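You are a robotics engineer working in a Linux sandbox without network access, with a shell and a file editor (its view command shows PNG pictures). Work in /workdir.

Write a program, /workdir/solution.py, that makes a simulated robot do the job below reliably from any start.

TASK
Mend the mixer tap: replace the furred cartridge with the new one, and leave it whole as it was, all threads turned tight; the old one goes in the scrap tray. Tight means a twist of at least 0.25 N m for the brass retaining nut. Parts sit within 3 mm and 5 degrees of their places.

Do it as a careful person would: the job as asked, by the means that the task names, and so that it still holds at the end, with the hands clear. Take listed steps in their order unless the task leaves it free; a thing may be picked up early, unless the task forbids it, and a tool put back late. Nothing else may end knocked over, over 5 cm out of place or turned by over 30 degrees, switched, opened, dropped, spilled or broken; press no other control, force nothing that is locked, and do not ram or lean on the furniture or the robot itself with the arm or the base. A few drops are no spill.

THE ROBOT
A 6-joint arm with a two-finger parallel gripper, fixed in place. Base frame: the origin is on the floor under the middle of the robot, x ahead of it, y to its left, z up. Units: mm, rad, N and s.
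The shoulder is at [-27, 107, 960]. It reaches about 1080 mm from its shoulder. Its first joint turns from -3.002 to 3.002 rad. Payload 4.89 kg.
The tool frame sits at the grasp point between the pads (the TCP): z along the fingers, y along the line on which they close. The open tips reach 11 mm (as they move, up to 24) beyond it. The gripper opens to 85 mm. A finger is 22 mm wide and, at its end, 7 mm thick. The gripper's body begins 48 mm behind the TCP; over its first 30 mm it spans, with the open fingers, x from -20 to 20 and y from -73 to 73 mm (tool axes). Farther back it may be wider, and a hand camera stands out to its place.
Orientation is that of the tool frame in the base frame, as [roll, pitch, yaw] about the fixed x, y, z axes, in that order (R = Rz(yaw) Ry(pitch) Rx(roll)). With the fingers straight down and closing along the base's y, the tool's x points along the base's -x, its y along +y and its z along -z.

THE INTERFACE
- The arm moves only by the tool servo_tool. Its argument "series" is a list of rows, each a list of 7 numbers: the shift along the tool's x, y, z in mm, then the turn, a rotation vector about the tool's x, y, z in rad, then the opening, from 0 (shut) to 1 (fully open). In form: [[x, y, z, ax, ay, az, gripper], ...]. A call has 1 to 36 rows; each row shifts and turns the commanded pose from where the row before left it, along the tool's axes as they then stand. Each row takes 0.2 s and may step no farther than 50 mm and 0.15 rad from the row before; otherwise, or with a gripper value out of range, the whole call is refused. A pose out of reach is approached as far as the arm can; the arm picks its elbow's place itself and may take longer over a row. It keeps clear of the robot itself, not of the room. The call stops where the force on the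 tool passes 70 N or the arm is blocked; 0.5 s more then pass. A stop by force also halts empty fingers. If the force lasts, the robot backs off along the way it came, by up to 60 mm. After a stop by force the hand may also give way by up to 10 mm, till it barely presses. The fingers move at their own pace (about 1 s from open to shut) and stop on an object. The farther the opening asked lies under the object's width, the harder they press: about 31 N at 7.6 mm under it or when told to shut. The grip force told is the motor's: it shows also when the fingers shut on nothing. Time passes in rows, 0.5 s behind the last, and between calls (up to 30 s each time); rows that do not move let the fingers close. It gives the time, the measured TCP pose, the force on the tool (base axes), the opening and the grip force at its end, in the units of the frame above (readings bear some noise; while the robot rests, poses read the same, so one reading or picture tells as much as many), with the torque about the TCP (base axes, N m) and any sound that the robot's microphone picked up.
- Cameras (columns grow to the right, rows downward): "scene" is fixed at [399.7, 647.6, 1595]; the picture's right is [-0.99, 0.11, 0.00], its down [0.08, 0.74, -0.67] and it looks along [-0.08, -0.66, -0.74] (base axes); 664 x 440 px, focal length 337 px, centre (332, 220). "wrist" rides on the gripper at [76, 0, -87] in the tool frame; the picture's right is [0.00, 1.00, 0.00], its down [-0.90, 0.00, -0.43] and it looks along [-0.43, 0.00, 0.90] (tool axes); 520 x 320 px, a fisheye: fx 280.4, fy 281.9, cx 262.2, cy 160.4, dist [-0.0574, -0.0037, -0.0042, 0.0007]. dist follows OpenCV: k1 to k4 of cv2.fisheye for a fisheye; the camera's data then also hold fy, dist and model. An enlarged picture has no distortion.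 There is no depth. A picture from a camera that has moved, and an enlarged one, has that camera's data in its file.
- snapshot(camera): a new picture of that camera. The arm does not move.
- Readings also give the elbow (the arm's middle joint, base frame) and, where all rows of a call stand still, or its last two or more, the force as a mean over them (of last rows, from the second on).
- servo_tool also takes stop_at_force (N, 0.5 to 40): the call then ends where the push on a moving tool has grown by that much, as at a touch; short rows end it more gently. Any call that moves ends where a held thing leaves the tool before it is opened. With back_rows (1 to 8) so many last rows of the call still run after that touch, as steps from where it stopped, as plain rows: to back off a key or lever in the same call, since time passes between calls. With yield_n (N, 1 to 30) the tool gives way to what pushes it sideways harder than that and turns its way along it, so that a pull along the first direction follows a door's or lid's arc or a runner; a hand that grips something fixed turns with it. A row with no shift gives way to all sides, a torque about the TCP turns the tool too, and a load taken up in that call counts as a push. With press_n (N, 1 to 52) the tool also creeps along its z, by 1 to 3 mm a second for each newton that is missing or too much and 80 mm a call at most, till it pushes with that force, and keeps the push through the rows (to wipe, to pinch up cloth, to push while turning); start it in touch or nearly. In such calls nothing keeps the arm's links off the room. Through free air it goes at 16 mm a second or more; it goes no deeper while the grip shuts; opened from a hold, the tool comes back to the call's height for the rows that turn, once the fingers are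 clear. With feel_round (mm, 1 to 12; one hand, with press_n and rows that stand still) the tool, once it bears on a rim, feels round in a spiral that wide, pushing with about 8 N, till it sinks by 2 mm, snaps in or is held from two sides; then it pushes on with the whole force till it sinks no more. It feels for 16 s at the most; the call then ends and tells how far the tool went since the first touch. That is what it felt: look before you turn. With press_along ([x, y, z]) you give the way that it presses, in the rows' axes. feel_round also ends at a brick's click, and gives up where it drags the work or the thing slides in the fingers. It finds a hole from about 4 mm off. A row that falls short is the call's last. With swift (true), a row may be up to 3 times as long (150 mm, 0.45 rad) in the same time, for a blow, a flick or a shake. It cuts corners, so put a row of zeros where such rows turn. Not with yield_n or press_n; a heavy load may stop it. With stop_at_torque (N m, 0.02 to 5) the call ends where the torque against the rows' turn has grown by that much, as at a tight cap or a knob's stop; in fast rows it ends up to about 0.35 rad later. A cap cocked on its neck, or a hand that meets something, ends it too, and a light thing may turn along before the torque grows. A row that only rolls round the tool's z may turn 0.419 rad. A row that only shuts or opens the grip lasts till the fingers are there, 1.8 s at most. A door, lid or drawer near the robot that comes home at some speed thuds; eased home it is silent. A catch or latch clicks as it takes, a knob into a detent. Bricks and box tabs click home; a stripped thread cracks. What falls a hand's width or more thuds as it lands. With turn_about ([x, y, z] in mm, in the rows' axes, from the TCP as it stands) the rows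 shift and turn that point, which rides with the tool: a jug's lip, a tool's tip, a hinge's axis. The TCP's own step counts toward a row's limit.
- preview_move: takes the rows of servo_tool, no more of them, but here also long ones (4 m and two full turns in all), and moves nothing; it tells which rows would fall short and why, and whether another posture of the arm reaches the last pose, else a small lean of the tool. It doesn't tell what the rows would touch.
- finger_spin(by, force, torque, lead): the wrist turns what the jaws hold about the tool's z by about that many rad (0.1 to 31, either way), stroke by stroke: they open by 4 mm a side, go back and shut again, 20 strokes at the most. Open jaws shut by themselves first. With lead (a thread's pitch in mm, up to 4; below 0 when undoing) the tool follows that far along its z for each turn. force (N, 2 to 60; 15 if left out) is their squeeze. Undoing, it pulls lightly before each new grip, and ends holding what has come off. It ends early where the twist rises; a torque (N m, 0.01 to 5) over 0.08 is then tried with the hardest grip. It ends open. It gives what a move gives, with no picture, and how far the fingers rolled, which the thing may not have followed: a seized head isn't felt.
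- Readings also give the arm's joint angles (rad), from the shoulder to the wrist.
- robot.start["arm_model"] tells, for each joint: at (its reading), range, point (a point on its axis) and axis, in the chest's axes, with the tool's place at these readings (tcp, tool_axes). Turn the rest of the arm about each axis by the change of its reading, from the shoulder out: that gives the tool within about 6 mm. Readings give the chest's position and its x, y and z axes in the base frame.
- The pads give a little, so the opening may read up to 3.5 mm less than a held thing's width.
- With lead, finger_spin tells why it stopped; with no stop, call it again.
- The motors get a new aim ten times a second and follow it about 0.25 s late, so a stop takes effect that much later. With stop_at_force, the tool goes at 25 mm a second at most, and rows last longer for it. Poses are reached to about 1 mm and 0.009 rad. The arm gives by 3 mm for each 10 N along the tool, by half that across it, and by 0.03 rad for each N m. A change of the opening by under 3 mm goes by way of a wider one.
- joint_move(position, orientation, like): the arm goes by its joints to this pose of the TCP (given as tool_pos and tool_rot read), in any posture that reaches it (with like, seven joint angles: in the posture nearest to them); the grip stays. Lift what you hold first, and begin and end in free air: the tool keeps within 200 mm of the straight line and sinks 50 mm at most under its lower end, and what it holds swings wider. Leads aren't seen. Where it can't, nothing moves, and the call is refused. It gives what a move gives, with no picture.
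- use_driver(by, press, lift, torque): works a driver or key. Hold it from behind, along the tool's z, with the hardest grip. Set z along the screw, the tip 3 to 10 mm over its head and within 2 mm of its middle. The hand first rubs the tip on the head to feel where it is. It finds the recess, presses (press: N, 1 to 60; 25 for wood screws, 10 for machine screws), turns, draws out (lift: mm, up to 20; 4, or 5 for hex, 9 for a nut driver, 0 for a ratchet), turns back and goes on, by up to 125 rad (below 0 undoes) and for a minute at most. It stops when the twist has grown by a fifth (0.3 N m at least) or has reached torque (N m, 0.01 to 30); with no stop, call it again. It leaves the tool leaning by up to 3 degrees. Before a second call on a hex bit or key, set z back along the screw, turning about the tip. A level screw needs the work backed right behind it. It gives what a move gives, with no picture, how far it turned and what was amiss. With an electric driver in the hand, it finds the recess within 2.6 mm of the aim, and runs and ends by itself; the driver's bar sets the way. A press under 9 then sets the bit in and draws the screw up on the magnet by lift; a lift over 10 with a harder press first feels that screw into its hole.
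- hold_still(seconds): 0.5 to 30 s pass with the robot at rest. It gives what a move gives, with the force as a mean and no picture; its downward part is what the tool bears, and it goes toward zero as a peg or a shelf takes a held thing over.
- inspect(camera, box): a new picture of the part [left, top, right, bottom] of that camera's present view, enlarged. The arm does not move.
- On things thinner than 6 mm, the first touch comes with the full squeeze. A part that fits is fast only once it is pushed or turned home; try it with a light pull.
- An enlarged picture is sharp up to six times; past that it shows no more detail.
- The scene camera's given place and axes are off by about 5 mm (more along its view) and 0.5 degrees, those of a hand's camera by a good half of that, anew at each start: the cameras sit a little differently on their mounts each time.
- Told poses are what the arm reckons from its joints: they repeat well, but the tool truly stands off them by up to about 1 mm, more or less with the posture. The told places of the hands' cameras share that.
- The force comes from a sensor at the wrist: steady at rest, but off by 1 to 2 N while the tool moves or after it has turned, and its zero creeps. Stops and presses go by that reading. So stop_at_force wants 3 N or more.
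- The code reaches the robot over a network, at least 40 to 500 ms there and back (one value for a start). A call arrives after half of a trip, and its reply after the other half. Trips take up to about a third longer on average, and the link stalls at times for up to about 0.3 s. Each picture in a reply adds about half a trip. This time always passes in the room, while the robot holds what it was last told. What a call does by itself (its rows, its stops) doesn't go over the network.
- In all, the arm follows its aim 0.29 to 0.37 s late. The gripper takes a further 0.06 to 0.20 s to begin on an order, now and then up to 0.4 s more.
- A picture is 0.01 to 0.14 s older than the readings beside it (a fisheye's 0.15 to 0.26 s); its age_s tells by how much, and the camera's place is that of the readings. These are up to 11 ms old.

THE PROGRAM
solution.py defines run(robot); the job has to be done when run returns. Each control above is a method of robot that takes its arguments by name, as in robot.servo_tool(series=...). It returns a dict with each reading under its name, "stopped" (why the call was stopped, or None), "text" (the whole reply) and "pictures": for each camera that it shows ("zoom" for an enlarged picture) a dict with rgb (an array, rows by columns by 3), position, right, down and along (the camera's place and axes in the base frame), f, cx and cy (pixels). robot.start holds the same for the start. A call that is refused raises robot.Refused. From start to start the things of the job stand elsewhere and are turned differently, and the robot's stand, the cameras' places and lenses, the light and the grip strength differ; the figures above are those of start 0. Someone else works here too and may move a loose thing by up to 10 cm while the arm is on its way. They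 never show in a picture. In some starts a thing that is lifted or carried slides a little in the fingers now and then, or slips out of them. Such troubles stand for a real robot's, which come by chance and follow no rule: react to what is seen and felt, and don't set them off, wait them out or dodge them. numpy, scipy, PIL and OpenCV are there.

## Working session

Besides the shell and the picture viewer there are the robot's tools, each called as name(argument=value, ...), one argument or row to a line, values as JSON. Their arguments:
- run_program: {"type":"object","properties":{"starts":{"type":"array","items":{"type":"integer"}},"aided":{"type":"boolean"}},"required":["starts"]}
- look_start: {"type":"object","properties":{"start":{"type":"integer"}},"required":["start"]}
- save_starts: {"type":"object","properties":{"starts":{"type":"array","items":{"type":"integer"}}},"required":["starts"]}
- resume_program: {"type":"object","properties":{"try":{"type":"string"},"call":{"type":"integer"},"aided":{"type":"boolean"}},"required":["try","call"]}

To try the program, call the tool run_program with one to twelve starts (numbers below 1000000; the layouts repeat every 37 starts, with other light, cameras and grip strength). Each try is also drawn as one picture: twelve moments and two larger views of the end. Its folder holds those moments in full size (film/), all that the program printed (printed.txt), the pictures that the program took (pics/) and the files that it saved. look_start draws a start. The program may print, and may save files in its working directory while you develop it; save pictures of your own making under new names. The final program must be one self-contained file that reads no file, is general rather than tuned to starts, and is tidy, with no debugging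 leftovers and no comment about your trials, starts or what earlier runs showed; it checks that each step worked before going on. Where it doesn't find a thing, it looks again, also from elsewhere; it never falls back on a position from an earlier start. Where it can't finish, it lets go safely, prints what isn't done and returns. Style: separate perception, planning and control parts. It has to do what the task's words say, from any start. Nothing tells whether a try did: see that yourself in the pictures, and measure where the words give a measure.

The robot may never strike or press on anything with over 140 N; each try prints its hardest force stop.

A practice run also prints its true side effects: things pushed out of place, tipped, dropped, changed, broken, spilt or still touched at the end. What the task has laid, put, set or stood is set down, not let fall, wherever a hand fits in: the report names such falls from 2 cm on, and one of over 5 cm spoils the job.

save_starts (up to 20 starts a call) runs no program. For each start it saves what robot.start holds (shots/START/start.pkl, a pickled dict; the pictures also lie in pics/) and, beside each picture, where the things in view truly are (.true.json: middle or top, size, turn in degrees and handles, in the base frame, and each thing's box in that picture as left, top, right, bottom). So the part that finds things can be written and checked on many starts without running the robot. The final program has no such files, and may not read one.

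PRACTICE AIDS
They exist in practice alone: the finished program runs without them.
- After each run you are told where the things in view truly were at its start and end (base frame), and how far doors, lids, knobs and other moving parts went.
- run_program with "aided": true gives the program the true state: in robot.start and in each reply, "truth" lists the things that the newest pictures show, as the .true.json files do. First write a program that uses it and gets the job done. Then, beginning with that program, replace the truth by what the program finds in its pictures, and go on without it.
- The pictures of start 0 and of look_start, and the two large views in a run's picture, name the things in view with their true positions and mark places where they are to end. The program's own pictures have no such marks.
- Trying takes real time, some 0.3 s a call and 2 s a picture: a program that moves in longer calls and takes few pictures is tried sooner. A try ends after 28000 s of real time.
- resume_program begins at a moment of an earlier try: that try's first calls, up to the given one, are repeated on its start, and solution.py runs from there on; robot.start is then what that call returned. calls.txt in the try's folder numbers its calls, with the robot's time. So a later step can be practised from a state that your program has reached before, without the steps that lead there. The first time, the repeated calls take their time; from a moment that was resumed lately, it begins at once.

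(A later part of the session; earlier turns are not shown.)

View /workdir/pics/m_wrist_0.png

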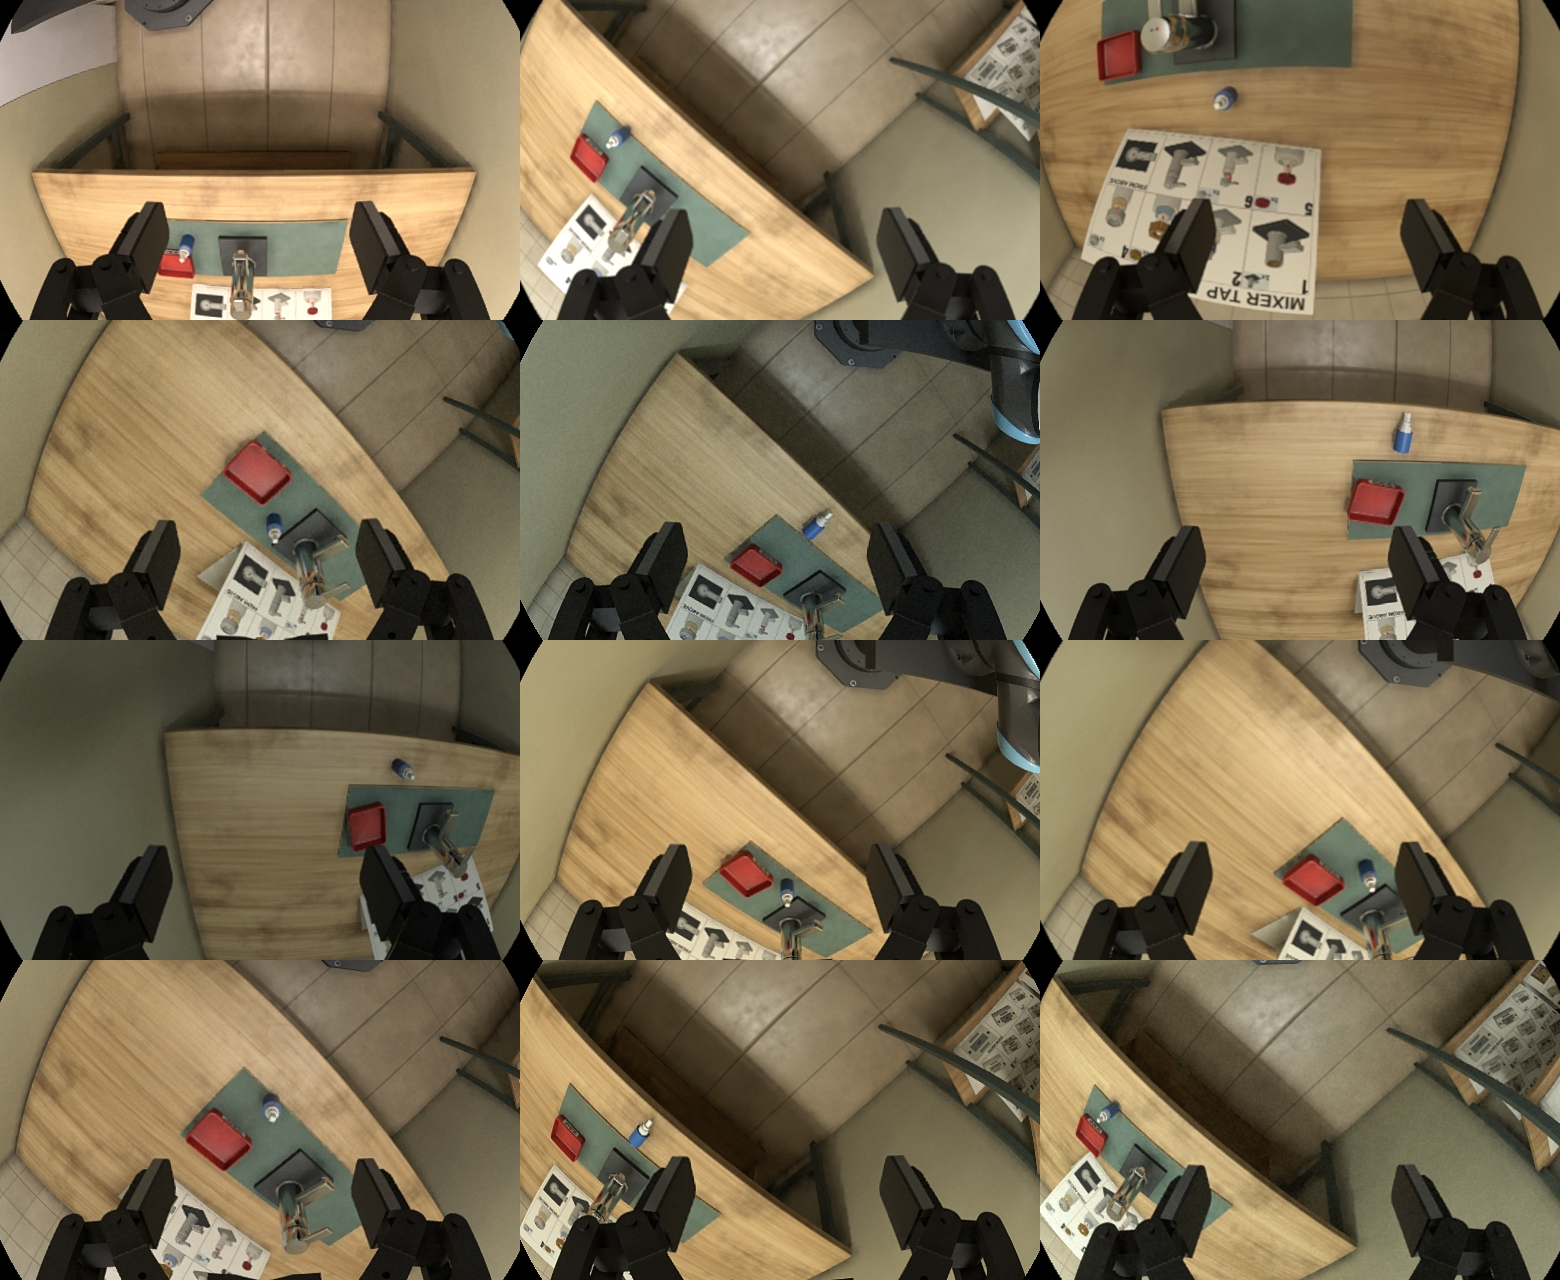

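View /workdir/pics/m_scene_0.png

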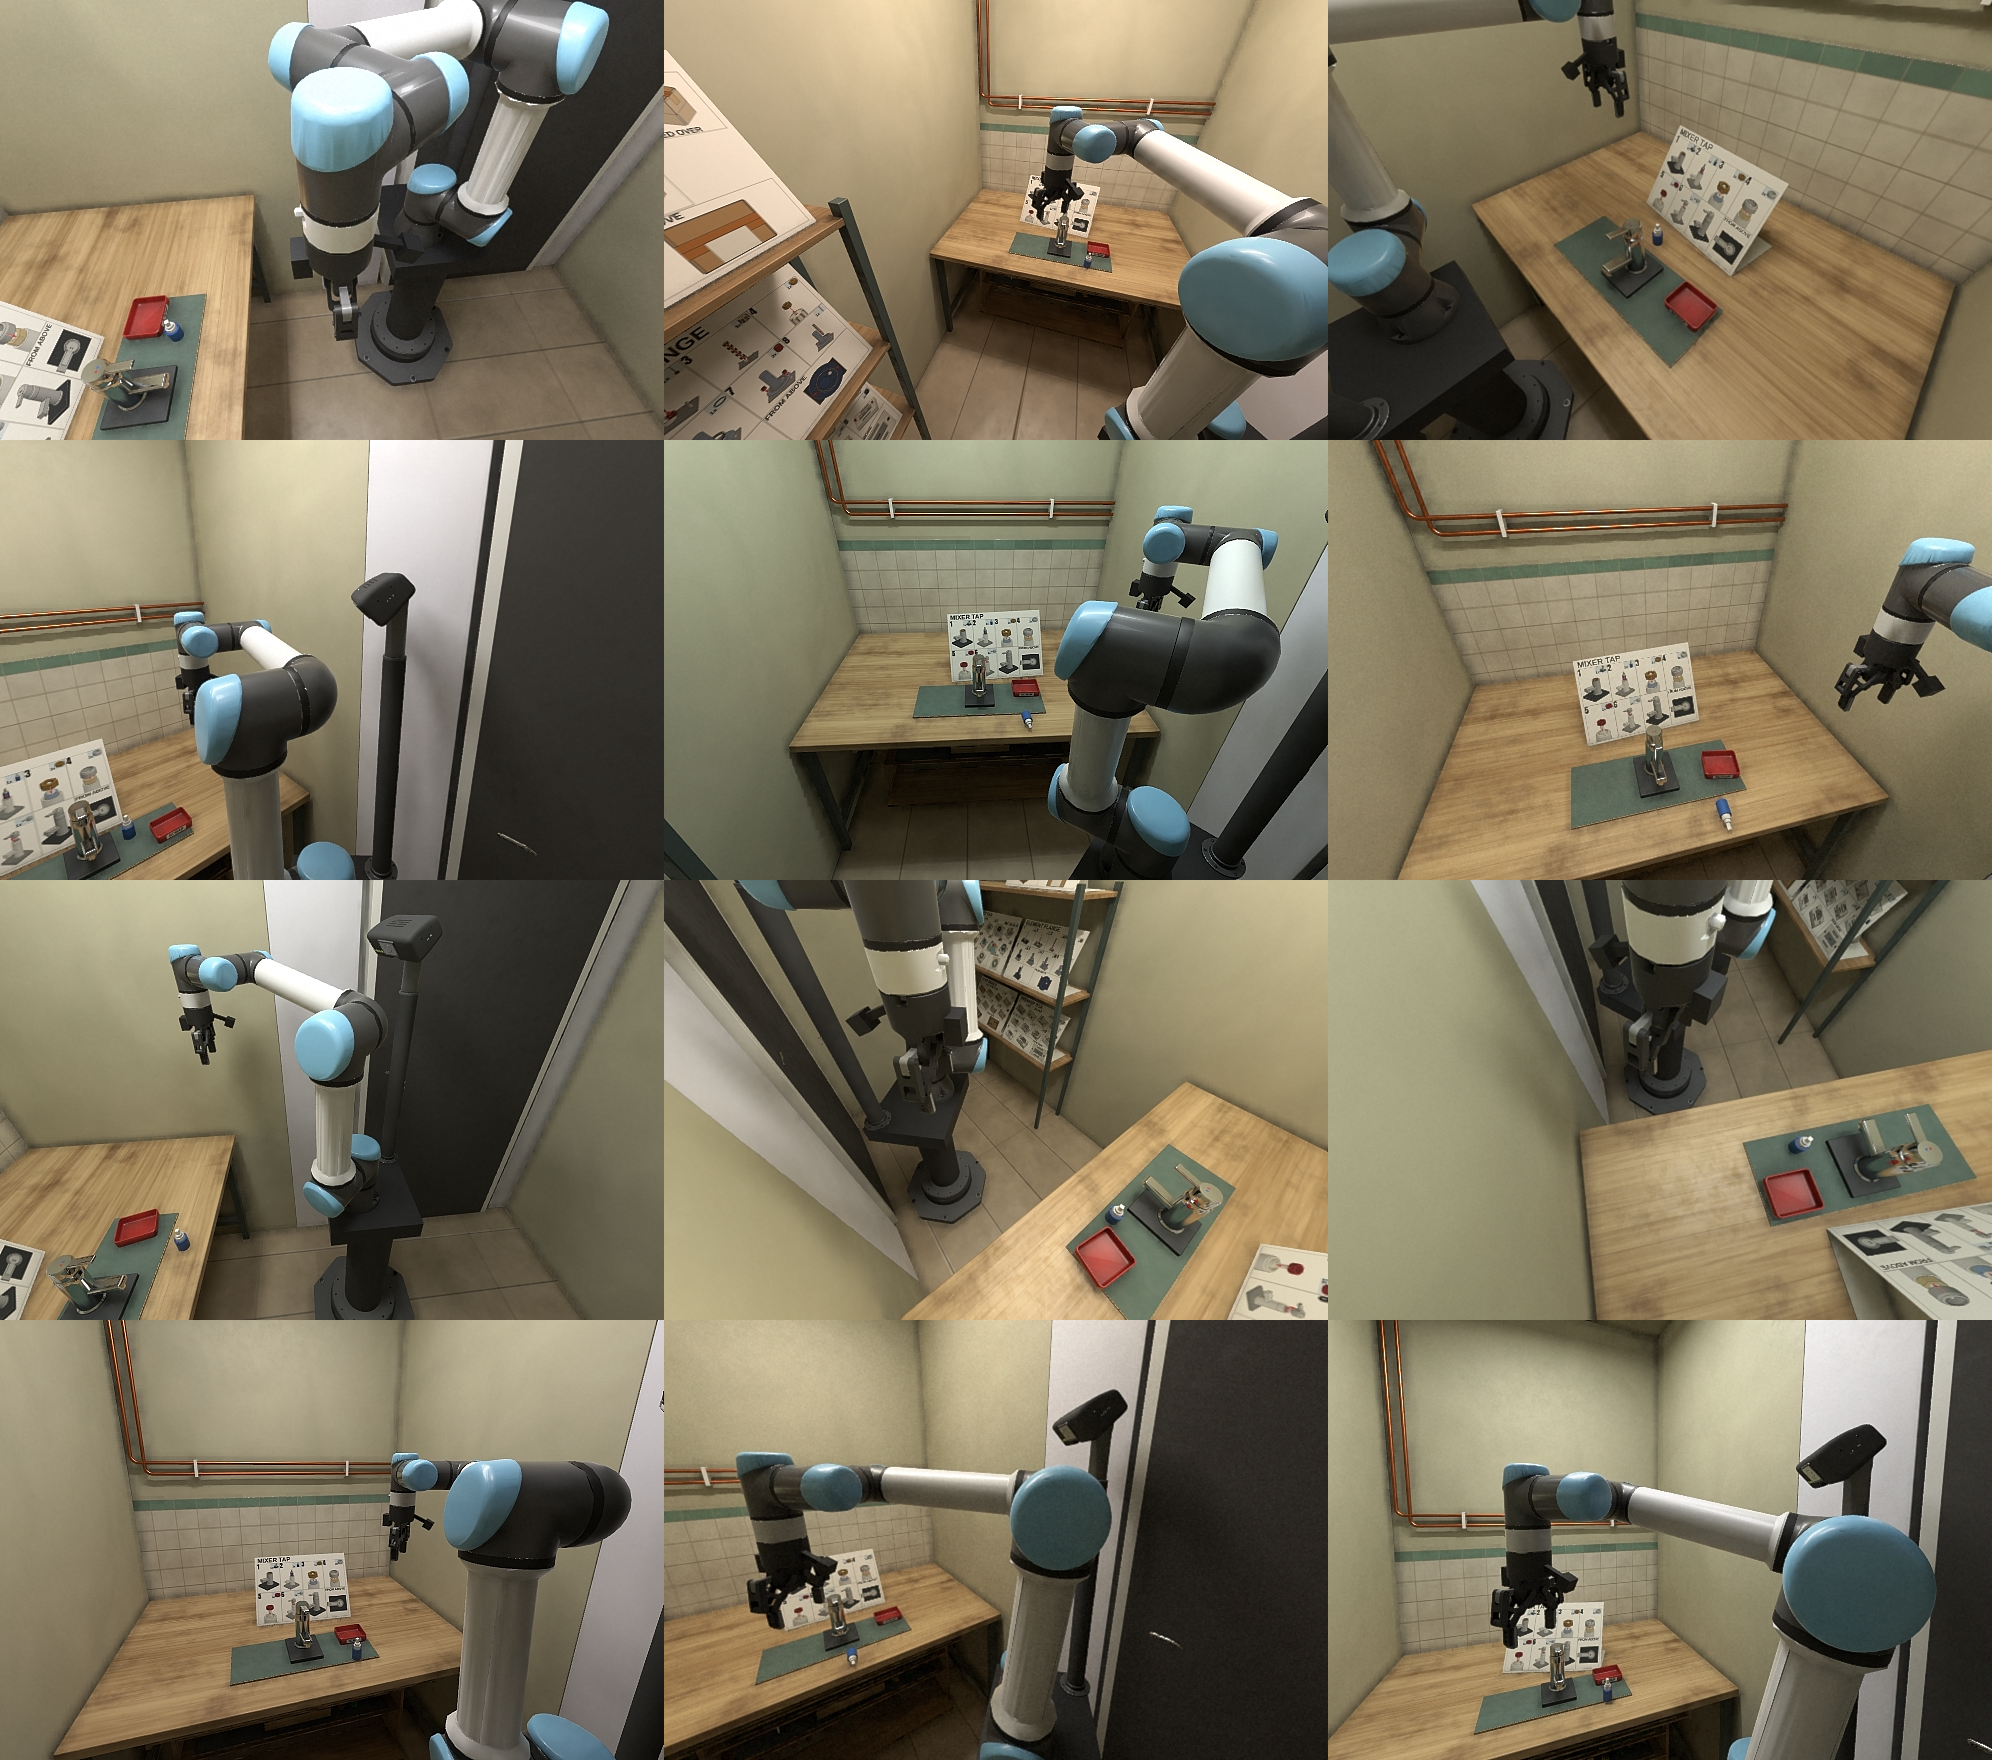

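```bash
cd /workdir; mkdir -p dev; cat > dev/lib0.py <<'E'
import numpy as np, cv2, pickle
from scipy.spatial.transform import Rotation as Rot
def down(yaw):
    """tool z down, tool x toward heading yaw"""
    c,s=np.cos(yaw),np.sin(yaw)
    x=np.array([c,s,0.]);z=np.array([0,0,-1.])
    return np.column_stack([x,np.cross(z,x),z])
def Ry(a): return Rot.from_rotvec([0,a,0]).as_matrix()
def Rz(a): return Rot.from_rotvec([0,0,a]).as_matrix()
def Rx(a): return Rot.from_rotvec([a,0,0]).as_matrix()
CAM=np.array([76.,0,-87])
class Arm:
    def __init__(s,robot):
        s.r=robot; s.g=1.0; s.n=0; s.take(robot.start,'start'); s.g=min(1,s.w/85)
    def take(s,d,tag=''):
        s.d=d
        if 'tool_pos' in d:
            s.p=np.array(d['tool_pos']); s.R=Rot.from_euler('xyz',d['tool_rot']).as_matrix(); s.w=d['width']
            print(f"[{s.n}] {tag} t={d['clock']} p={d['tool_pos']} r={d['tool_rot']} F={d['ft_force']} T={d['torque']} w={d['width']} g={d['finger_force']} j6={d['joint angles'][-1]} stop={d['stopped']}")
            ex=[l for l in d['text'].split('\n') if l.split(':')[0] not in ('clock','tool_pos','tool_rot','ft_force','torque','width','finger_force','joint angles','elbow','chest position','chest axes')]
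            if ex: print('      ',' | '.join(ex))
        s.n+=1
        return d
    def rows(s,p,R,g,step=40,astep=0.14,p0=None,R0=None):
        p0=s.p if p0 is None else p0; R0=s.R if R0 is None else R0
        rv=Rot.from_matrix(R0.T@R).as_rotvec(); dp=np.array(p)-p0
        n=max(1,int(np.ceil(max(np.linalg.norm(dp)/step,np.linalg.norm(rv)/astep))))
        out=[];Rc=R0
        for i in range(n):
            out.append([*(Rc.T@dp/n),*(rv/n),g]); Rc=Rc@Rot.from_rotvec(rv/n).as_matrix()
        return [[float(v) for v in r] for r in out]
    def move(s,p=None,R=None,g=None,step=40,astep=0.14,still=0,tag='move',**kw):
        if g is not None: s.g=g
        p=s.p if p is None else np.array(p,float); R=s.R if R is None else R
        rows=s.rows(p,R,s.g,step,astep)+[[0,0,0,0,0,0,s.g]]*still
        while rows:
            d=s.take(s.r.servo_tool(series=rows[:36],**kw),tag); rows=rows[36:]
            if d['stopped']: break
        return d
    def grip(s,w,n=1):
        s.g=float(np.clip(w/85,0,1))
        return s.take(s.r.servo_tool(series=[[0,0,0,0,0,0,s.g]]*n),'grip')
    def snap(s,cam='wrist'):
        d=s.r.snapshot(camera=cam); s.n+=1
        if 'truth' in d:
            for t in d['truth']: print('     truth',t)
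        return d
    def zoom(s,box,cam='wrist'):
        s.n+=1
        return s.r.inspect(camera=cam,box=[int(b) for b in box])
    def look(s,target,dist,az,el):
        """camera at azimuth az, elevation el from target"""
        R=down(az)@Ry(-(np.pi/2-el-0.4445))
        al=R@np.array([-0.43,0,0.903])
        c=np.array(target)-al*dist
        return c-R@CAM,R
def project(pic,P):
    P=np.atleast_2d(P)-pic['position']
    x,y,z=P@pic['right'],P@pic['down'],P@pic['along']
    if 'dist' in pic and pic.get('model')=='fisheye':
        r=np.hypot(x,y)+1e-9; th=np.arctan2(r,z); k=pic['dist']
        td=th*(1+k[0]*th**2+k[1]*th**4+k[2]*th**6+k[3]*th**8)
        return np.c_[pic['cx']+pic['f']*td*x/r,pic['cy']+pic['fy']*td*y/r]
    return np.c_[pic['cx']+pic['f']*x/z,pic['cy']+pic.get('fy',pic['f'])*y/z]
def truth(d):
    return {t['name']:t for t in d['truth']}
E
cat > dev/e1.py <<'E'
def run(robot):
    a=Arm(robot); print(robot.start['truth']); T=truth(robot.start)
    d=a.zoom([310,115,470,285],'scene'); print({k:v for k,v in d.items() if k!='pictures'}); print({k:(v if k!='rgb' else v.shape) for k,v in d['pictures']['zoom'].items()})
    tap=np.array(T['chrome dome cover']['centre'])
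    L=np.array([829,-236,873.])
    p,R=a.look(L+[0,0,60],420,np.pi,0.75); a.move(p,R)
    print(a.d.keys(), a.d['pictures'].keys())
    pic=a.snap()['pictures']['wrist']
    for dy in(-150,-50,50,150):
        for dz in (-60,60):
            u=project(pic,L+[dz*0.3-45,dy,dz])[0]
            d=a.zoom([u[0]-55,u[1]-55,u[0]+55,u[1]+55])
    print({k:(v if k!='rgb' else v.shape) for k,v in d['pictures']['zoom'].items()})
    for az,el in((np.pi/2,1.1),(np.pi/2,0.5)):
        p,R=a.look(tap+[0,0,30],250,az,el); a.move(p,R)
        pic=a.snap()['pictures']['wrist']
        u=project(pic,tap)[0]; a.zoom([u[0]-100,u[1]-100,u[0]+100,u[1]+100])
        u=project(pic,T['new cartridge']['centre'])[0]; a.zoom([u[0]-45,u[1]-45,u[0]+45,u[1]+45])
E
cat dev/lib0.py dev/e1.py > solution.py
```

```text
(no output)
```

run_program(
  starts=[2],
  aided=true,
)

```text
start 2: the program crashed; ended at 12 s after 19 calls; force stops 0; side effects: none; picture: runs/004_start2/film.png
truly, at the start (base frame, mm): new cartridge middle [654.0, -186.0, 780.0], turned 110.0 degrees; chrome dome cover middle [530.0, -225.0, 888.0], turned -90.0 degrees; tap lever middle [504.0, -225.0, 923.0], turned -90.0 degrees; scrap tray top [545.0, -420.0, 753.0], turned -90.0 degrees; mixer tap body middle [506.0, -225.0, 812.0], turned -90.0 degrees; mixer tap leaflet middle [829.0, -236.0, 873.0], turned -97.0 degrees
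truly, at the end (base frame, mm): new cartridge middle [654.0, -186.0, 780.0], turned 110.0 degrees; chrome dome cover middle [530.0, -225.0, 888.0], turned -90.0 degrees; tap lever middle [504.0, -225.0, 923.0], turned -90.0 degrees; scrap tray top [545.0, -420.0, 753.0], turned -90.0 degrees; mixer tap body middle [506.0, -225.0, 812.0], turned -90.0 degrees; tap repair work board middle [505.0, -225.0, 744.0], turned -90.0 degrees; mixer tap leaflet middle [829.0, -236.0, 873.0], turned -97.0 degrees; scrap tray middle [545.0, -420.0, 764.0], turned -90.0 degrees
, 265.0], 'yaw': -97.0, 'tilt': 0, 'foot_top_z': [740.0, 1005.0]}
     truth {'name': 'scrap tray', 'centre': [545.0, -420.0, 764.0], 'size': [110.0, 90.0, 30.0], 'yaw': -90.0, 'tilt': 0, 'foot_top_z': [749.0, 779.0]}
[16] move t=11.1 p=[530.5, -118.4, 1012.5] r=[-3.137, 0.626, 1.574] F=[0.4, -2.8, -0.5] T=[0.33, 0.04, -0.09] w=85.1 g=0.1 j6=1.279 stop=None
       joints allow a turn about the tool's z of: [1.745, -4.189]
     truth {'name': 'new cartridge', 'centre': [654.0, -186.0, 780.0], 'size': [35.0, 35.0, 80.0], 'yaw': 110.0, 'tilt': 0, 'foot_top_z': [740.0, 820.0]}
     truth {'name': 'chrome dome cover', 'centre': [530.0, -225.0, 888.0], 'size': [54.0, 54.0, 26.0], 'yaw': -90.0, 'tilt': 0, 'foot_top_z': [875.0, 901.0]}
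     truth {'name': 'tap lever', 'centre': [504.0, -225.0, 923.0], 'size': [49.0, 100.0, 41.0], 'yaw': -90.0, 'tilt': 0, 'foot_top_z': [902.0, 944.0]}
     truth {'name': 'scrap tray', 'top': [545.0, -420.0, 753.0], 'size': [104.0, 84.0], 'yaw': -90.0}
     truth {'name': 'mixer tap body', 'centre': [506.0, -225.0, 812.0], 'size': [120.0, 157.0, 126.0], 'yaw': -90.0, 'tilt': 0, 'foot_top_z': [749.0, 875.0]}
     truth {'name': 'tap repair work board', 'centre': [505.0, -225.0, 744.0], 'size': [520.0, 200.0, 9.0], 'yaw': -90.0, 'tilt': 0, 'foot_top_z': [740.0, 749.0]}
     truth {'name': 'mixer tap leaflet', 'centre': [829.0, -236.0, 873.0], 'size': [420.0, 193.0, 265.0], 'yaw': -97.0, 'tilt': 0, 'foot_top_z': [740.0, 1005.0]}
     truth {'name': 'scrap tray', 'centre': [545.0, -420.0, 764.0], 'size': [110.0, 90.0, 30.0], 'yaw': -90.0, 'tilt': 0, 'foot_top_z': [749.0, 779.0]}
Traceback (most recent call last):
  File "solution.py", line 84, in run
    u=project(pic,T['new cartridge']['centre'])[0]; a.zoom([u[0]-45,u[1]-45,u[0]+45,u[1]+45])
                                                    ~~~~~~^^^^^^^^^^^^^^^^^^^^^^^^^^^^^^^^^^^
  File "solution.py", line 50, in zoom
    return s.r.inspect(camera=cam,box=[int(b) for b in box])
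           ~~~~~~~~~~~^^^^^^^^^^^^^^^^^^^^^^^^^^^^^^^^^^^^^^
Refused: -6 is not a number from 0 to 320
```

```bash
cd /workdir/runs/004_start2; ls . pics film; grep -v "truth {" printed.txt | cut -c1-700; cat calls.txt | cut -c1-200; python3 -c "
from PIL import Image;import glob
for f in sorted(glob.glob('pics/*.png')): print(f,Image.open(f).size)"
```

```text
.:
calls.txt
film
film.png
pics
printed.txt
solution.py

film:
00_0s.png
01_0s.png
02_0s.png
03_8s.png
04_8s.png
05_8s.png
06_8s.png
07_8s.png
08_8s.png
09_12s.png
10_12s.png
11_12s.png

pics:
000_scene.json
000_scene.png
000_wrist.json
000_wrist.png
001_zoom.json
001_zoom.png
003_wrist.json
003_wrist.png
004_zoom.json
004_zoom.png
005_zoom.json
005_zoom.png
006_zoom.json
006_zoom.png
007_zoom.json
007_zoom.png
008_zoom.json
008_zoom.png
009_zoom.json
009_zoom.png
010_zoom.json
010_zoom.png
011_zoom.json
011_zoom.png
014_wrist.json
014_wrist.png
015_zoom.json
015_zoom.png
016_zoom.json
016_zoom.png
018_wrist.json
018_wrist.png
019_zoom.json
019_zoom.png
[0] start t=0.0 p=[622.9, -47.3, 1149.9] r=[3.142, 0.0, -3.141] F=[0.0, 0.0, 0.0] T=[0.0, 0.0, 0.0] w=85.1 g=0.2 j6=-0.323 stop=None
[{'name': 'new cartridge', 'centre': [654.0, -186.0, 780.0], 'size': [35.0, 35.0, 80.0], 'yaw': 110.0, 'tilt': 0, 'foot_top_z': [740.0, 820.0]}, {'name': 'chrome dome cover', 'centre': [530.0, -225.0, 888.0], 'size': [54.0, 54.0, 26.0], 'yaw': -90.0, 'tilt': 0, 'foot_top_z': [875.0, 901.0]}, {'name': 'tap lever', 'centre': [504.0, -225.0, 923.0], 'size': [49.0, 100.0, 41.0], 'yaw': -90.0, 'tilt': 0, 'foot_top_z': [902.0, 944.0]}, {'name': 'scrap tray', 'top': [545.0, -420.0, 753.0], 'size': [104.0, 84.0], 'yaw': -90.0}, {'name': 'mixer tap body', 'centre': [506.0, -225.0, 812.0], 'size': [120.0, 157.0, 126.0], 'yaw': -90.0, 'tilt':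 0, 'foot_top_z': [749.0, 875.0]}, {'name': 'mixer tap leafle
{'stopped': None, 'text': '2.59 times; it has an f, cx and cy of its own', '2.59 times; it has an f, cx and cy of its own': '', 'truth': [{'name': 'new cartridge', 'centre': [654.0, -186.0, 780.0], 'size': [35.0, 35.0, 80.0], 'yaw': 110.0, 'tilt': 0, 'foot_top_z': [740.0, 820.0]}, {'name': 'chrome dome cover', 'centre': [530.0, -225.0, 888.0], 'size': [54.0, 54.0, 26.0], 'yaw': -90.0, 'tilt': 0, 'foot_top_z': [875.0, 901.0]}, {'name': 'tap lever', 'centre': [504.0, -225.0, 923.0], 'size': [49.0, 100.0, 41.0], 'yaw': -90.0, 'tilt': 0, 'foot_top_z': [902.0, 944.0]}, {'name': 'scrap tray', 'top': [545.0, -420.0, 753.0], 'size': [104.0, 84.0], 'yaw': -90.0}, {'name': 'mixer tap body', 'centre': 
{'position': array([ 221.8, -648.2, 1435.2]), 'right': array([ 0.7146, -0.6995,  0.    ]), 'down': array([-0.4757, -0.486 , -0.7332]), 'along': array([ 0.5129,  0.524 , -0.68  ]), 'f': 745.2, 'cx': 181.9, 'cy': 271.8, 'age_s': 0.046, 'rgb': (440, 664, 3)}
[2] move t=2.2 p=[623.8, -236.2, 1165.9] r=[3.142, 0.374, 3.14] F=[0.4, 0.9, 0.0] T=[-0.09, 0.06, -0.04] w=85.1 g=0.1 j6=-0.679 stop=None
       joints allow a turn about the tool's z of: [3.665, -2.269]
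dict_keys(['stopped', 'text', 'clock', 'tool_pos', 'tool_rot', 'ft_force', 'torque', 'width', 'finger_force', 'joint angles', 'elbow', "joints allow a turn about the tool's z of", 'chest position', 'chest axes', 'truth', 'pictures']) dict_keys([])
{'position': array([ 522. , -235.9, 1219.6]), 'right': array([2.e-03, 1.e+00, 3.e-04]), 'down': array([ 0.6838, -0.0016,  0.7297]), 'along': array([ 0.7297, -0.0013, -0.6838]), 'f': 1066.7, 'cx': -172.3, 'cy': 316.4, 'age_s': 0.214, 'rgb': (520, 520, 3)}
[12] move t=8.2 p=[530.3, -189.1, 1056.0] r=[3.136, 0.028, 1.573] F=[1.0, -3.0, -0.4] T=[0.5, 0.11, 0.0] w=85.1 g=0.1 j6=0.927 stop=None
       joints allow a turn about the tool's z of: [2.094, -3.84]
[16] move t=11.1 p=[530.5, -118.4, 1012.5] r=[-3.137, 0.626, 1.574] F=[0.4, -2.8, -0.5] T=[0.33, 0.04, -0.09] w=85.1 g=0.1 j6=1.279 stop=None
       joints allow a turn about the tool's z of: [1.745, -4.189]
Traceback (most recent call last):
  File "solution.py", line 84, in run
    u=project(pic,T['new cartridge']['centre'])[0]; a.zoom([u[0]-45,u[1]-45,u[0]+45,u[1]+45])
                                                    ~~~~~~^^^^^^^^^^^^^^^^^^^^^^^^^^^^^^^^^^^
  File "solution.py", line 50, in zoom
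    return s.r.inspect(camera=cam,box=[int(b) for b in box])
           ~~~~~~~~~~~^^^^^^^^^^^^^^^^^^^^^^^^^^^^^^^^^^^^^^
Refused: -6 is not a number from 0 to 320
1 0.1 s inspect
2 2.2 s servo_tool
3 2.4 s snapshot
4 2.7 s inspect
5 3.0 s inspect
6 3.3 s inspect
7 3.6 s inspect
8 3.9 s inspect
9 4.3 s inspect
10 4.6 s inspect
11 4.9 s inspect
12 8.2 s servo_tool
13 8.5 s snapshot
14 8.8 s inspect
15 9.1 s inspect
16 11.1 s servo_tool
17 11.3 s snapshot
18 11.6 s inspect
pics/000_scene.png (664, 440)
pics/000_wrist.png (520, 320)
pics/001_zoom.png (664, 440)
pics/003_wrist.png (520, 320)
pics/004_zoom.png (520, 520)
pics/005_zoom.png (520, 520)
pics/006_zoom.png (520, 520)
pics/007_zoom.png (520, 520)
pics/008_zoom.png (520, 520)
pics/009_zoom.png (520, 520)
pics/010_zoom.png (520, 520)
pics/011_zoom.png (520, 520)
pics/014_wrist.png (520, 320)
pics/015_zoom.png (520, 520)
pics/016_zoom.png (520, 520)
pics/018_wrist.png (520, 320)
pics/019_zoom.png (520, 520)
```

```bash
cd /workdir; cat > dev/mont.py <<'E'
import sys
from PIL import Image, ImageDraw
out=sys.argv[1]; cols=int(sys.argv[2]); fs=sys.argv[3:]
rot=0; sc=1
while fs[0].startswith('-'):
    o=fs.pop(0)
    if o=='-r': rot=180
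    elif o.startswith('-s'): sc=float(o[2:])
ims=[Image.open(f).convert('RGB').rotate(rot) for f in fs]
ims=[i.resize((int(i.width*sc),int(i.height*sc)),Image.LANCZOS) for i in ims]
w=max(i.width for i in ims);h=max(i.height for i in ims)
M=Image.new('RGB',(w*cols,h*((len(ims)+cols-1)//cols)))
for i,(im,f) in enumerate(zip(ims,fs)):
    ImageDraw.Draw(im).text((3,3),f.replace('runs/','').replace('/pics','')[-32:],fill=(255,255,0))
    M.paste(im,((i%cols)*w,(i//cols)*h))
M.save(out)
E
P=runs/004_start2/pics; python3 dev/mont.py pics/a.png 4 -r $P/011_zoom.png $P/009_zoom.png $P/007_zoom.png $P/005_zoom.png $P/010_zoom.png $P/008_zoom.png $P/006_zoom.png $P/004_zoom.png;  python3 dev/mont.py pics/b.png 3 -r $P/015_zoom.png $P/016_zoom.png $P/019_zoom.png $P/003_wrist.png $P/014_wrist.png $P/018_wrist.png
```

```text
(no output)
```

View /workdir/pics/a.png

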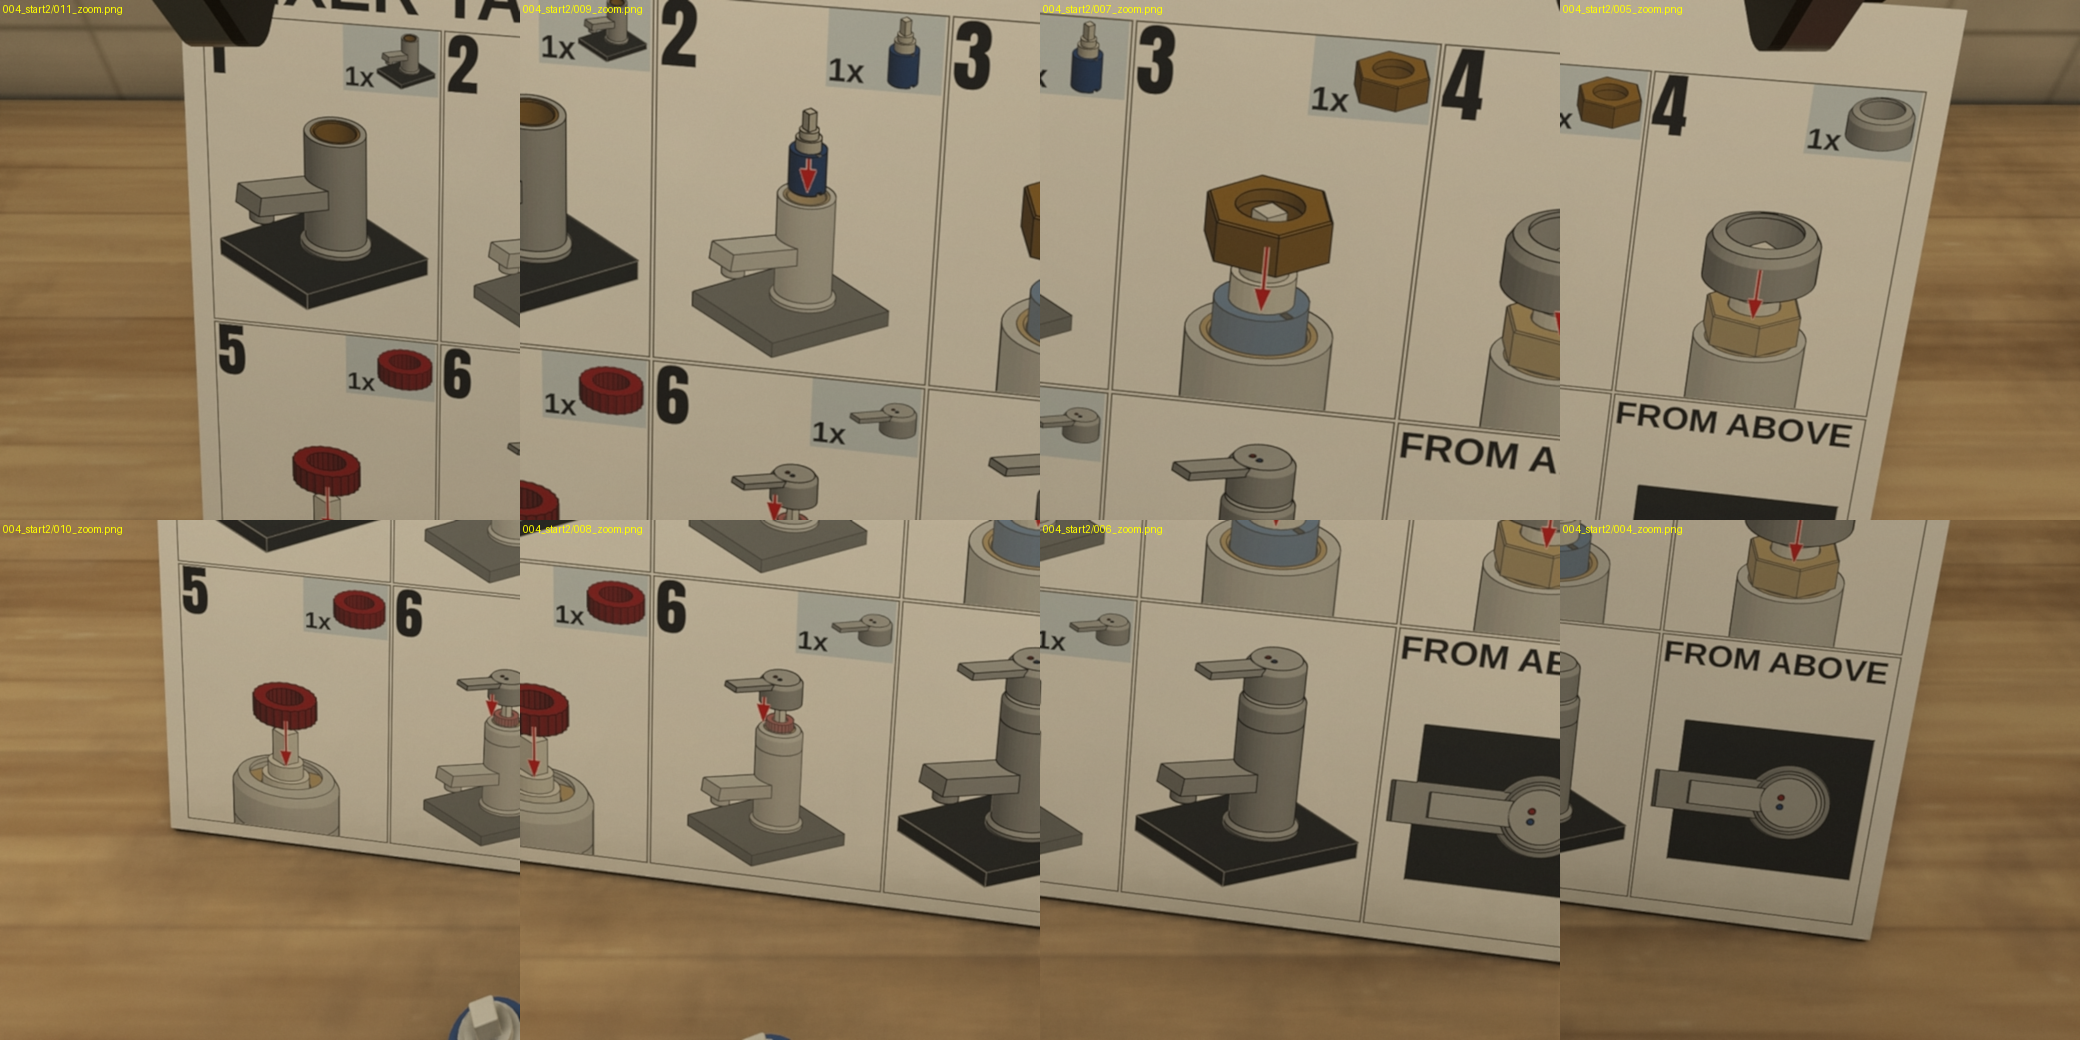

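View /workdir/pics/b.png

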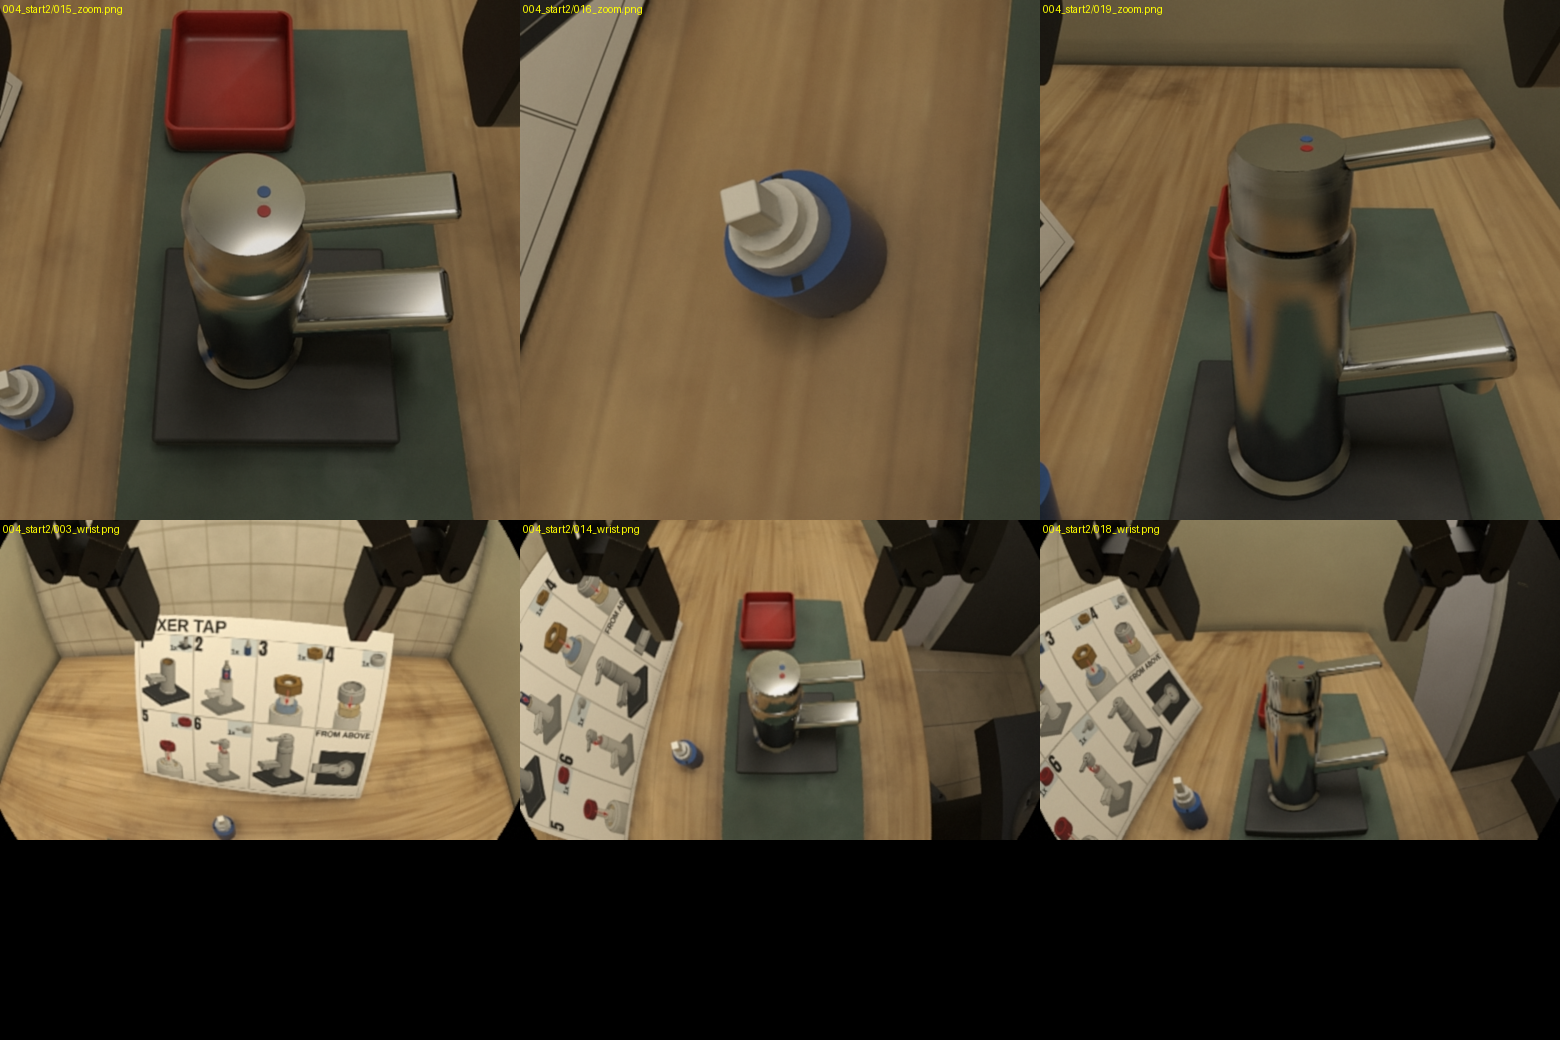

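```bash
cd /workdir; cat >> dev/lib0.py <<'E'
SKIP=('scrap tray','mixer tap leaflet','tap repair work board','mixer tap body')
def _snap(s,cam='wrist'):
    d=s.r.snapshot(camera=cam); s.n+=1
    if 'truth' in d:
        for t in d['truth']:
            if t['name'] not in SKIP: print('     truth',{k:v for k,v in t.items() if k!='box'})
    return d
Arm.snap=_snap
def _zat(s,P,half_mm=40,snap=True):
    if snap: pic=s.snap()['pictures']['wrist']; s.pic0=pic
    else:
        pic=dict(s.pic0); pic['position']=s.p+s.R@CAM; pic['right']=s.R@[0,1,0]; pic['down']=s.R@[-.903,0,-.43]; pic['along']=s.R@[-.43,0,.903]
    u=project(pic,P)[0]; h=max(20,half_mm*280/np.linalg.norm(np.array(P)-pic['position']))
    b=[np.clip(u[0]-h,0,500),np.clip(u[1]-h,0,300),np.clip(u[0]+h,20,520),np.clip(u[1]+h,20,320)]
    return s.zoom(b)
Arm.zat=_zat
E
cat > dev/e2.py <<'E'
def run(robot):
    a=Arm(robot); T=truth(robot.start)
    tap=np.array([830,375,0.]); R=down(np.pi); Z=lambda z:np.array([0,0,z])
    a.move(tap+Z(1000),R)
    a.zat(tap+Z(930),60)
    a.move(tap+Z(922),R,step=15)
    a.move(tap+Z(922),R,step=15)
    a.grip(30)
    a.zat(tap+Z(930),50)
    for i in range(8):
        a.move(a.p+Z(2),R,still=2)
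    a.move(tap+Z(990),R,step=10)
    a.zat(tap+Z(910),50)
    P=tap+[0,200,0]
    a.move(P+Z(990),R)
    a.move(P+Z(780),R)
    a.move(P+Z(760),R,step=2,stop_at_force=5)
    a.grip(85)
    a.move(P+Z(990),R)
    a.move(tap+Z(970),R)
    a.zat(tap+Z(910),40)
    p,R2=a.look(tap+Z(910),200,np.pi,0.5); a.move(p,R2)
    a.zat(tap+Z(910),40)
E
cat dev/lib0.py dev/e2.py > solution.py
```

```text
(no output)
```

run_program(
  starts=[0],
  aided=true,
)

```text
start 0: the program ran to its end; ended at 49 s after 32 calls; force stops 0; side effects: none; picture: runs/005_start0/film.png
truly, at the start (base frame, mm): new cartridge middle [763.0, 234.0, 789.0], turned 28.0 degrees; chrome dome cover middle [830.0, 375.0, 888.0], turned -90.0 degrees; tap lever middle [804.0, 375.0, 923.0], turned -90.0 degrees; scrap tray top [845.0, 180.0, 753.0], turned -90.0 degrees
truly, at the end (base frame, mm): new cartridge middle [763.0, 234.0, 789.0], turned 28.0 degrees; heat limiter ring middle [830.0, 375.0, 906.0], turned -90.0 degrees; brass retaining nut middle [830.0, 374.0, 885.0], turned -90.0 degrees; chrome dome cover middle [830.0, 374.0, 889.0], turned -91.0 degrees; tap lever middle [803.0, 527.0, 770.0], turned -92.0 degrees; furred cartridge middle [830.0, 374.0, 887.0], turned -90.0 degrees; scrap tray top [845.0, 180.0, 753.0], turned -90.0 degrees; mixer tap body middle [807.0, 374.0, 812.0], turned -90.0 degrees; tap repair work board middle [805.0, 375.0, 744.0], turned -90.0 degrees; scrap tray middle [845.0, 180.0, 764.0], turned -90.0 degrees; mixer tap leaflet middle [1060.0, 417.0, 873.0], turned -93.0 degrees
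stop=None
       out of reach, approached as far as the arm can: row 1 (row 1: joint 3 at its end (1 is at the shoulder); short by 31.0 mm and 0.017 rad) | joints allow a turn about the tool's z of: [2.443, -3.491]
[27] move t=45.7 p=[829.9, 375.1, 969.0] r=[3.14, 0.0, 3.141] F=[-0.3, 0.0, -0.2] T=[-0.01, -0.05, 0.01] w=85.2 g=0.1 j6=0.295 stop=None
       joints allow a turn about the tool's z of: [2.618, -3.316] | heard: pop
     truth {'name': 'new cartridge', 'centre': [763.0, 234.0, 789.0], 'size': [35.0, 35.0, 80.0], 'yaw': 28.0, 'tilt': 0, 'foot_top_z': [749.0, 829.0]}
     truth {'name': 'heat limiter ring', 'centre': [830.0, 375.0, 906.0], 'size': [32.0, 32.0, 11.0], 'yaw': -90.0, 'tilt': 0, 'foot_top_z': [901.0, 912.0]}
     truth {'name': 'brass retaining nut', 'centre': [830.0, 374.0, 885.0], 'size': [42.0, 48.0, 17.0], 'yaw': -90.0, 'tilt': 0, 'foot_top_z': [877.0, 894.0]}
     truth {'name': 'chrome dome cover', 'centre': [830.0, 374.0, 889.0], 'size': [54.0, 54.0, 26.0], 'yaw': -91.0, 'tilt': 0, 'foot_top_z': [876.0, 902.0]}
     truth {'name': 'tap lever', 'centre': [803.0, 527.0, 770.0], 'size': [49.0, 100.0, 41.0], 'yaw': -92.0, 'tilt': 0, 'foot_top_z': [749.0, 790.0]}
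     truth {'name': 'furred cartridge', 'centre': [830.0, 374.0, 887.0], 'size': [35.0, 35.0, 80.0], 'yaw': -90.0, 'tilt': 0, 'foot_top_z': [847.0, 927.0]}
[30] move t=48.5 p=[767.0, 375.1, 980.4] r=[-3.138, 0.626, -3.136] F=[-0.1, 0.0, -0.3] T=[0.04, -0.01, 0.01] w=85.2 g=0.0 j6=0.314 stop=None
       joints allow a turn about the tool's z of: [2.618, -3.316]
     truth {'name': 'new cartridge', 'centre': [763.0, 234.0, 789.0], 'size': [35.0, 35.0, 80.0], 'yaw': 28.0, 'tilt': 0, 'foot_top_z': [749.0, 829.0]}
     truth {'name': 'heat limiter ring', 'centre': [830.0, 375.0, 906.0], 'size': [32.0, 32.0, 11.0], 'yaw': -90.0, 'tilt': 0, 'foot_top_z': [901.0, 912.0]}
     truth {'name': 'brass retaining nut', 'centre': [830.0, 374.0, 885.0], 'size': [42.0, 48.0, 17.0], 'yaw': -90.0, 'tilt': 0, 'foot_top_z': [877.0, 894.0]}
     truth {'name': 'chrome dome cover', 'centre': [830.0, 374.0, 889.0], 'size': [54.0, 54.0, 26.0], 'yaw': -91.0, 'tilt': 0, 'foot_top_z': [876.0, 902.0]}
     truth {'name': 'tap lever', 'centre': [803.0, 527.0, 770.0], 'size': [49.0, 100.0, 41.0], 'yaw': -92.0, 'tilt': 0, 'foot_top_z': [749.0, 790.0]}
     truth {'name': 'furred cartridge', 'centre': [830.0, 374.0, 887.0], 'size': [35.0, 35.0, 80.0], 'yaw': -90.0, 'tilt': 0, 'foot_top_z': [847.0, 927.0]}
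```

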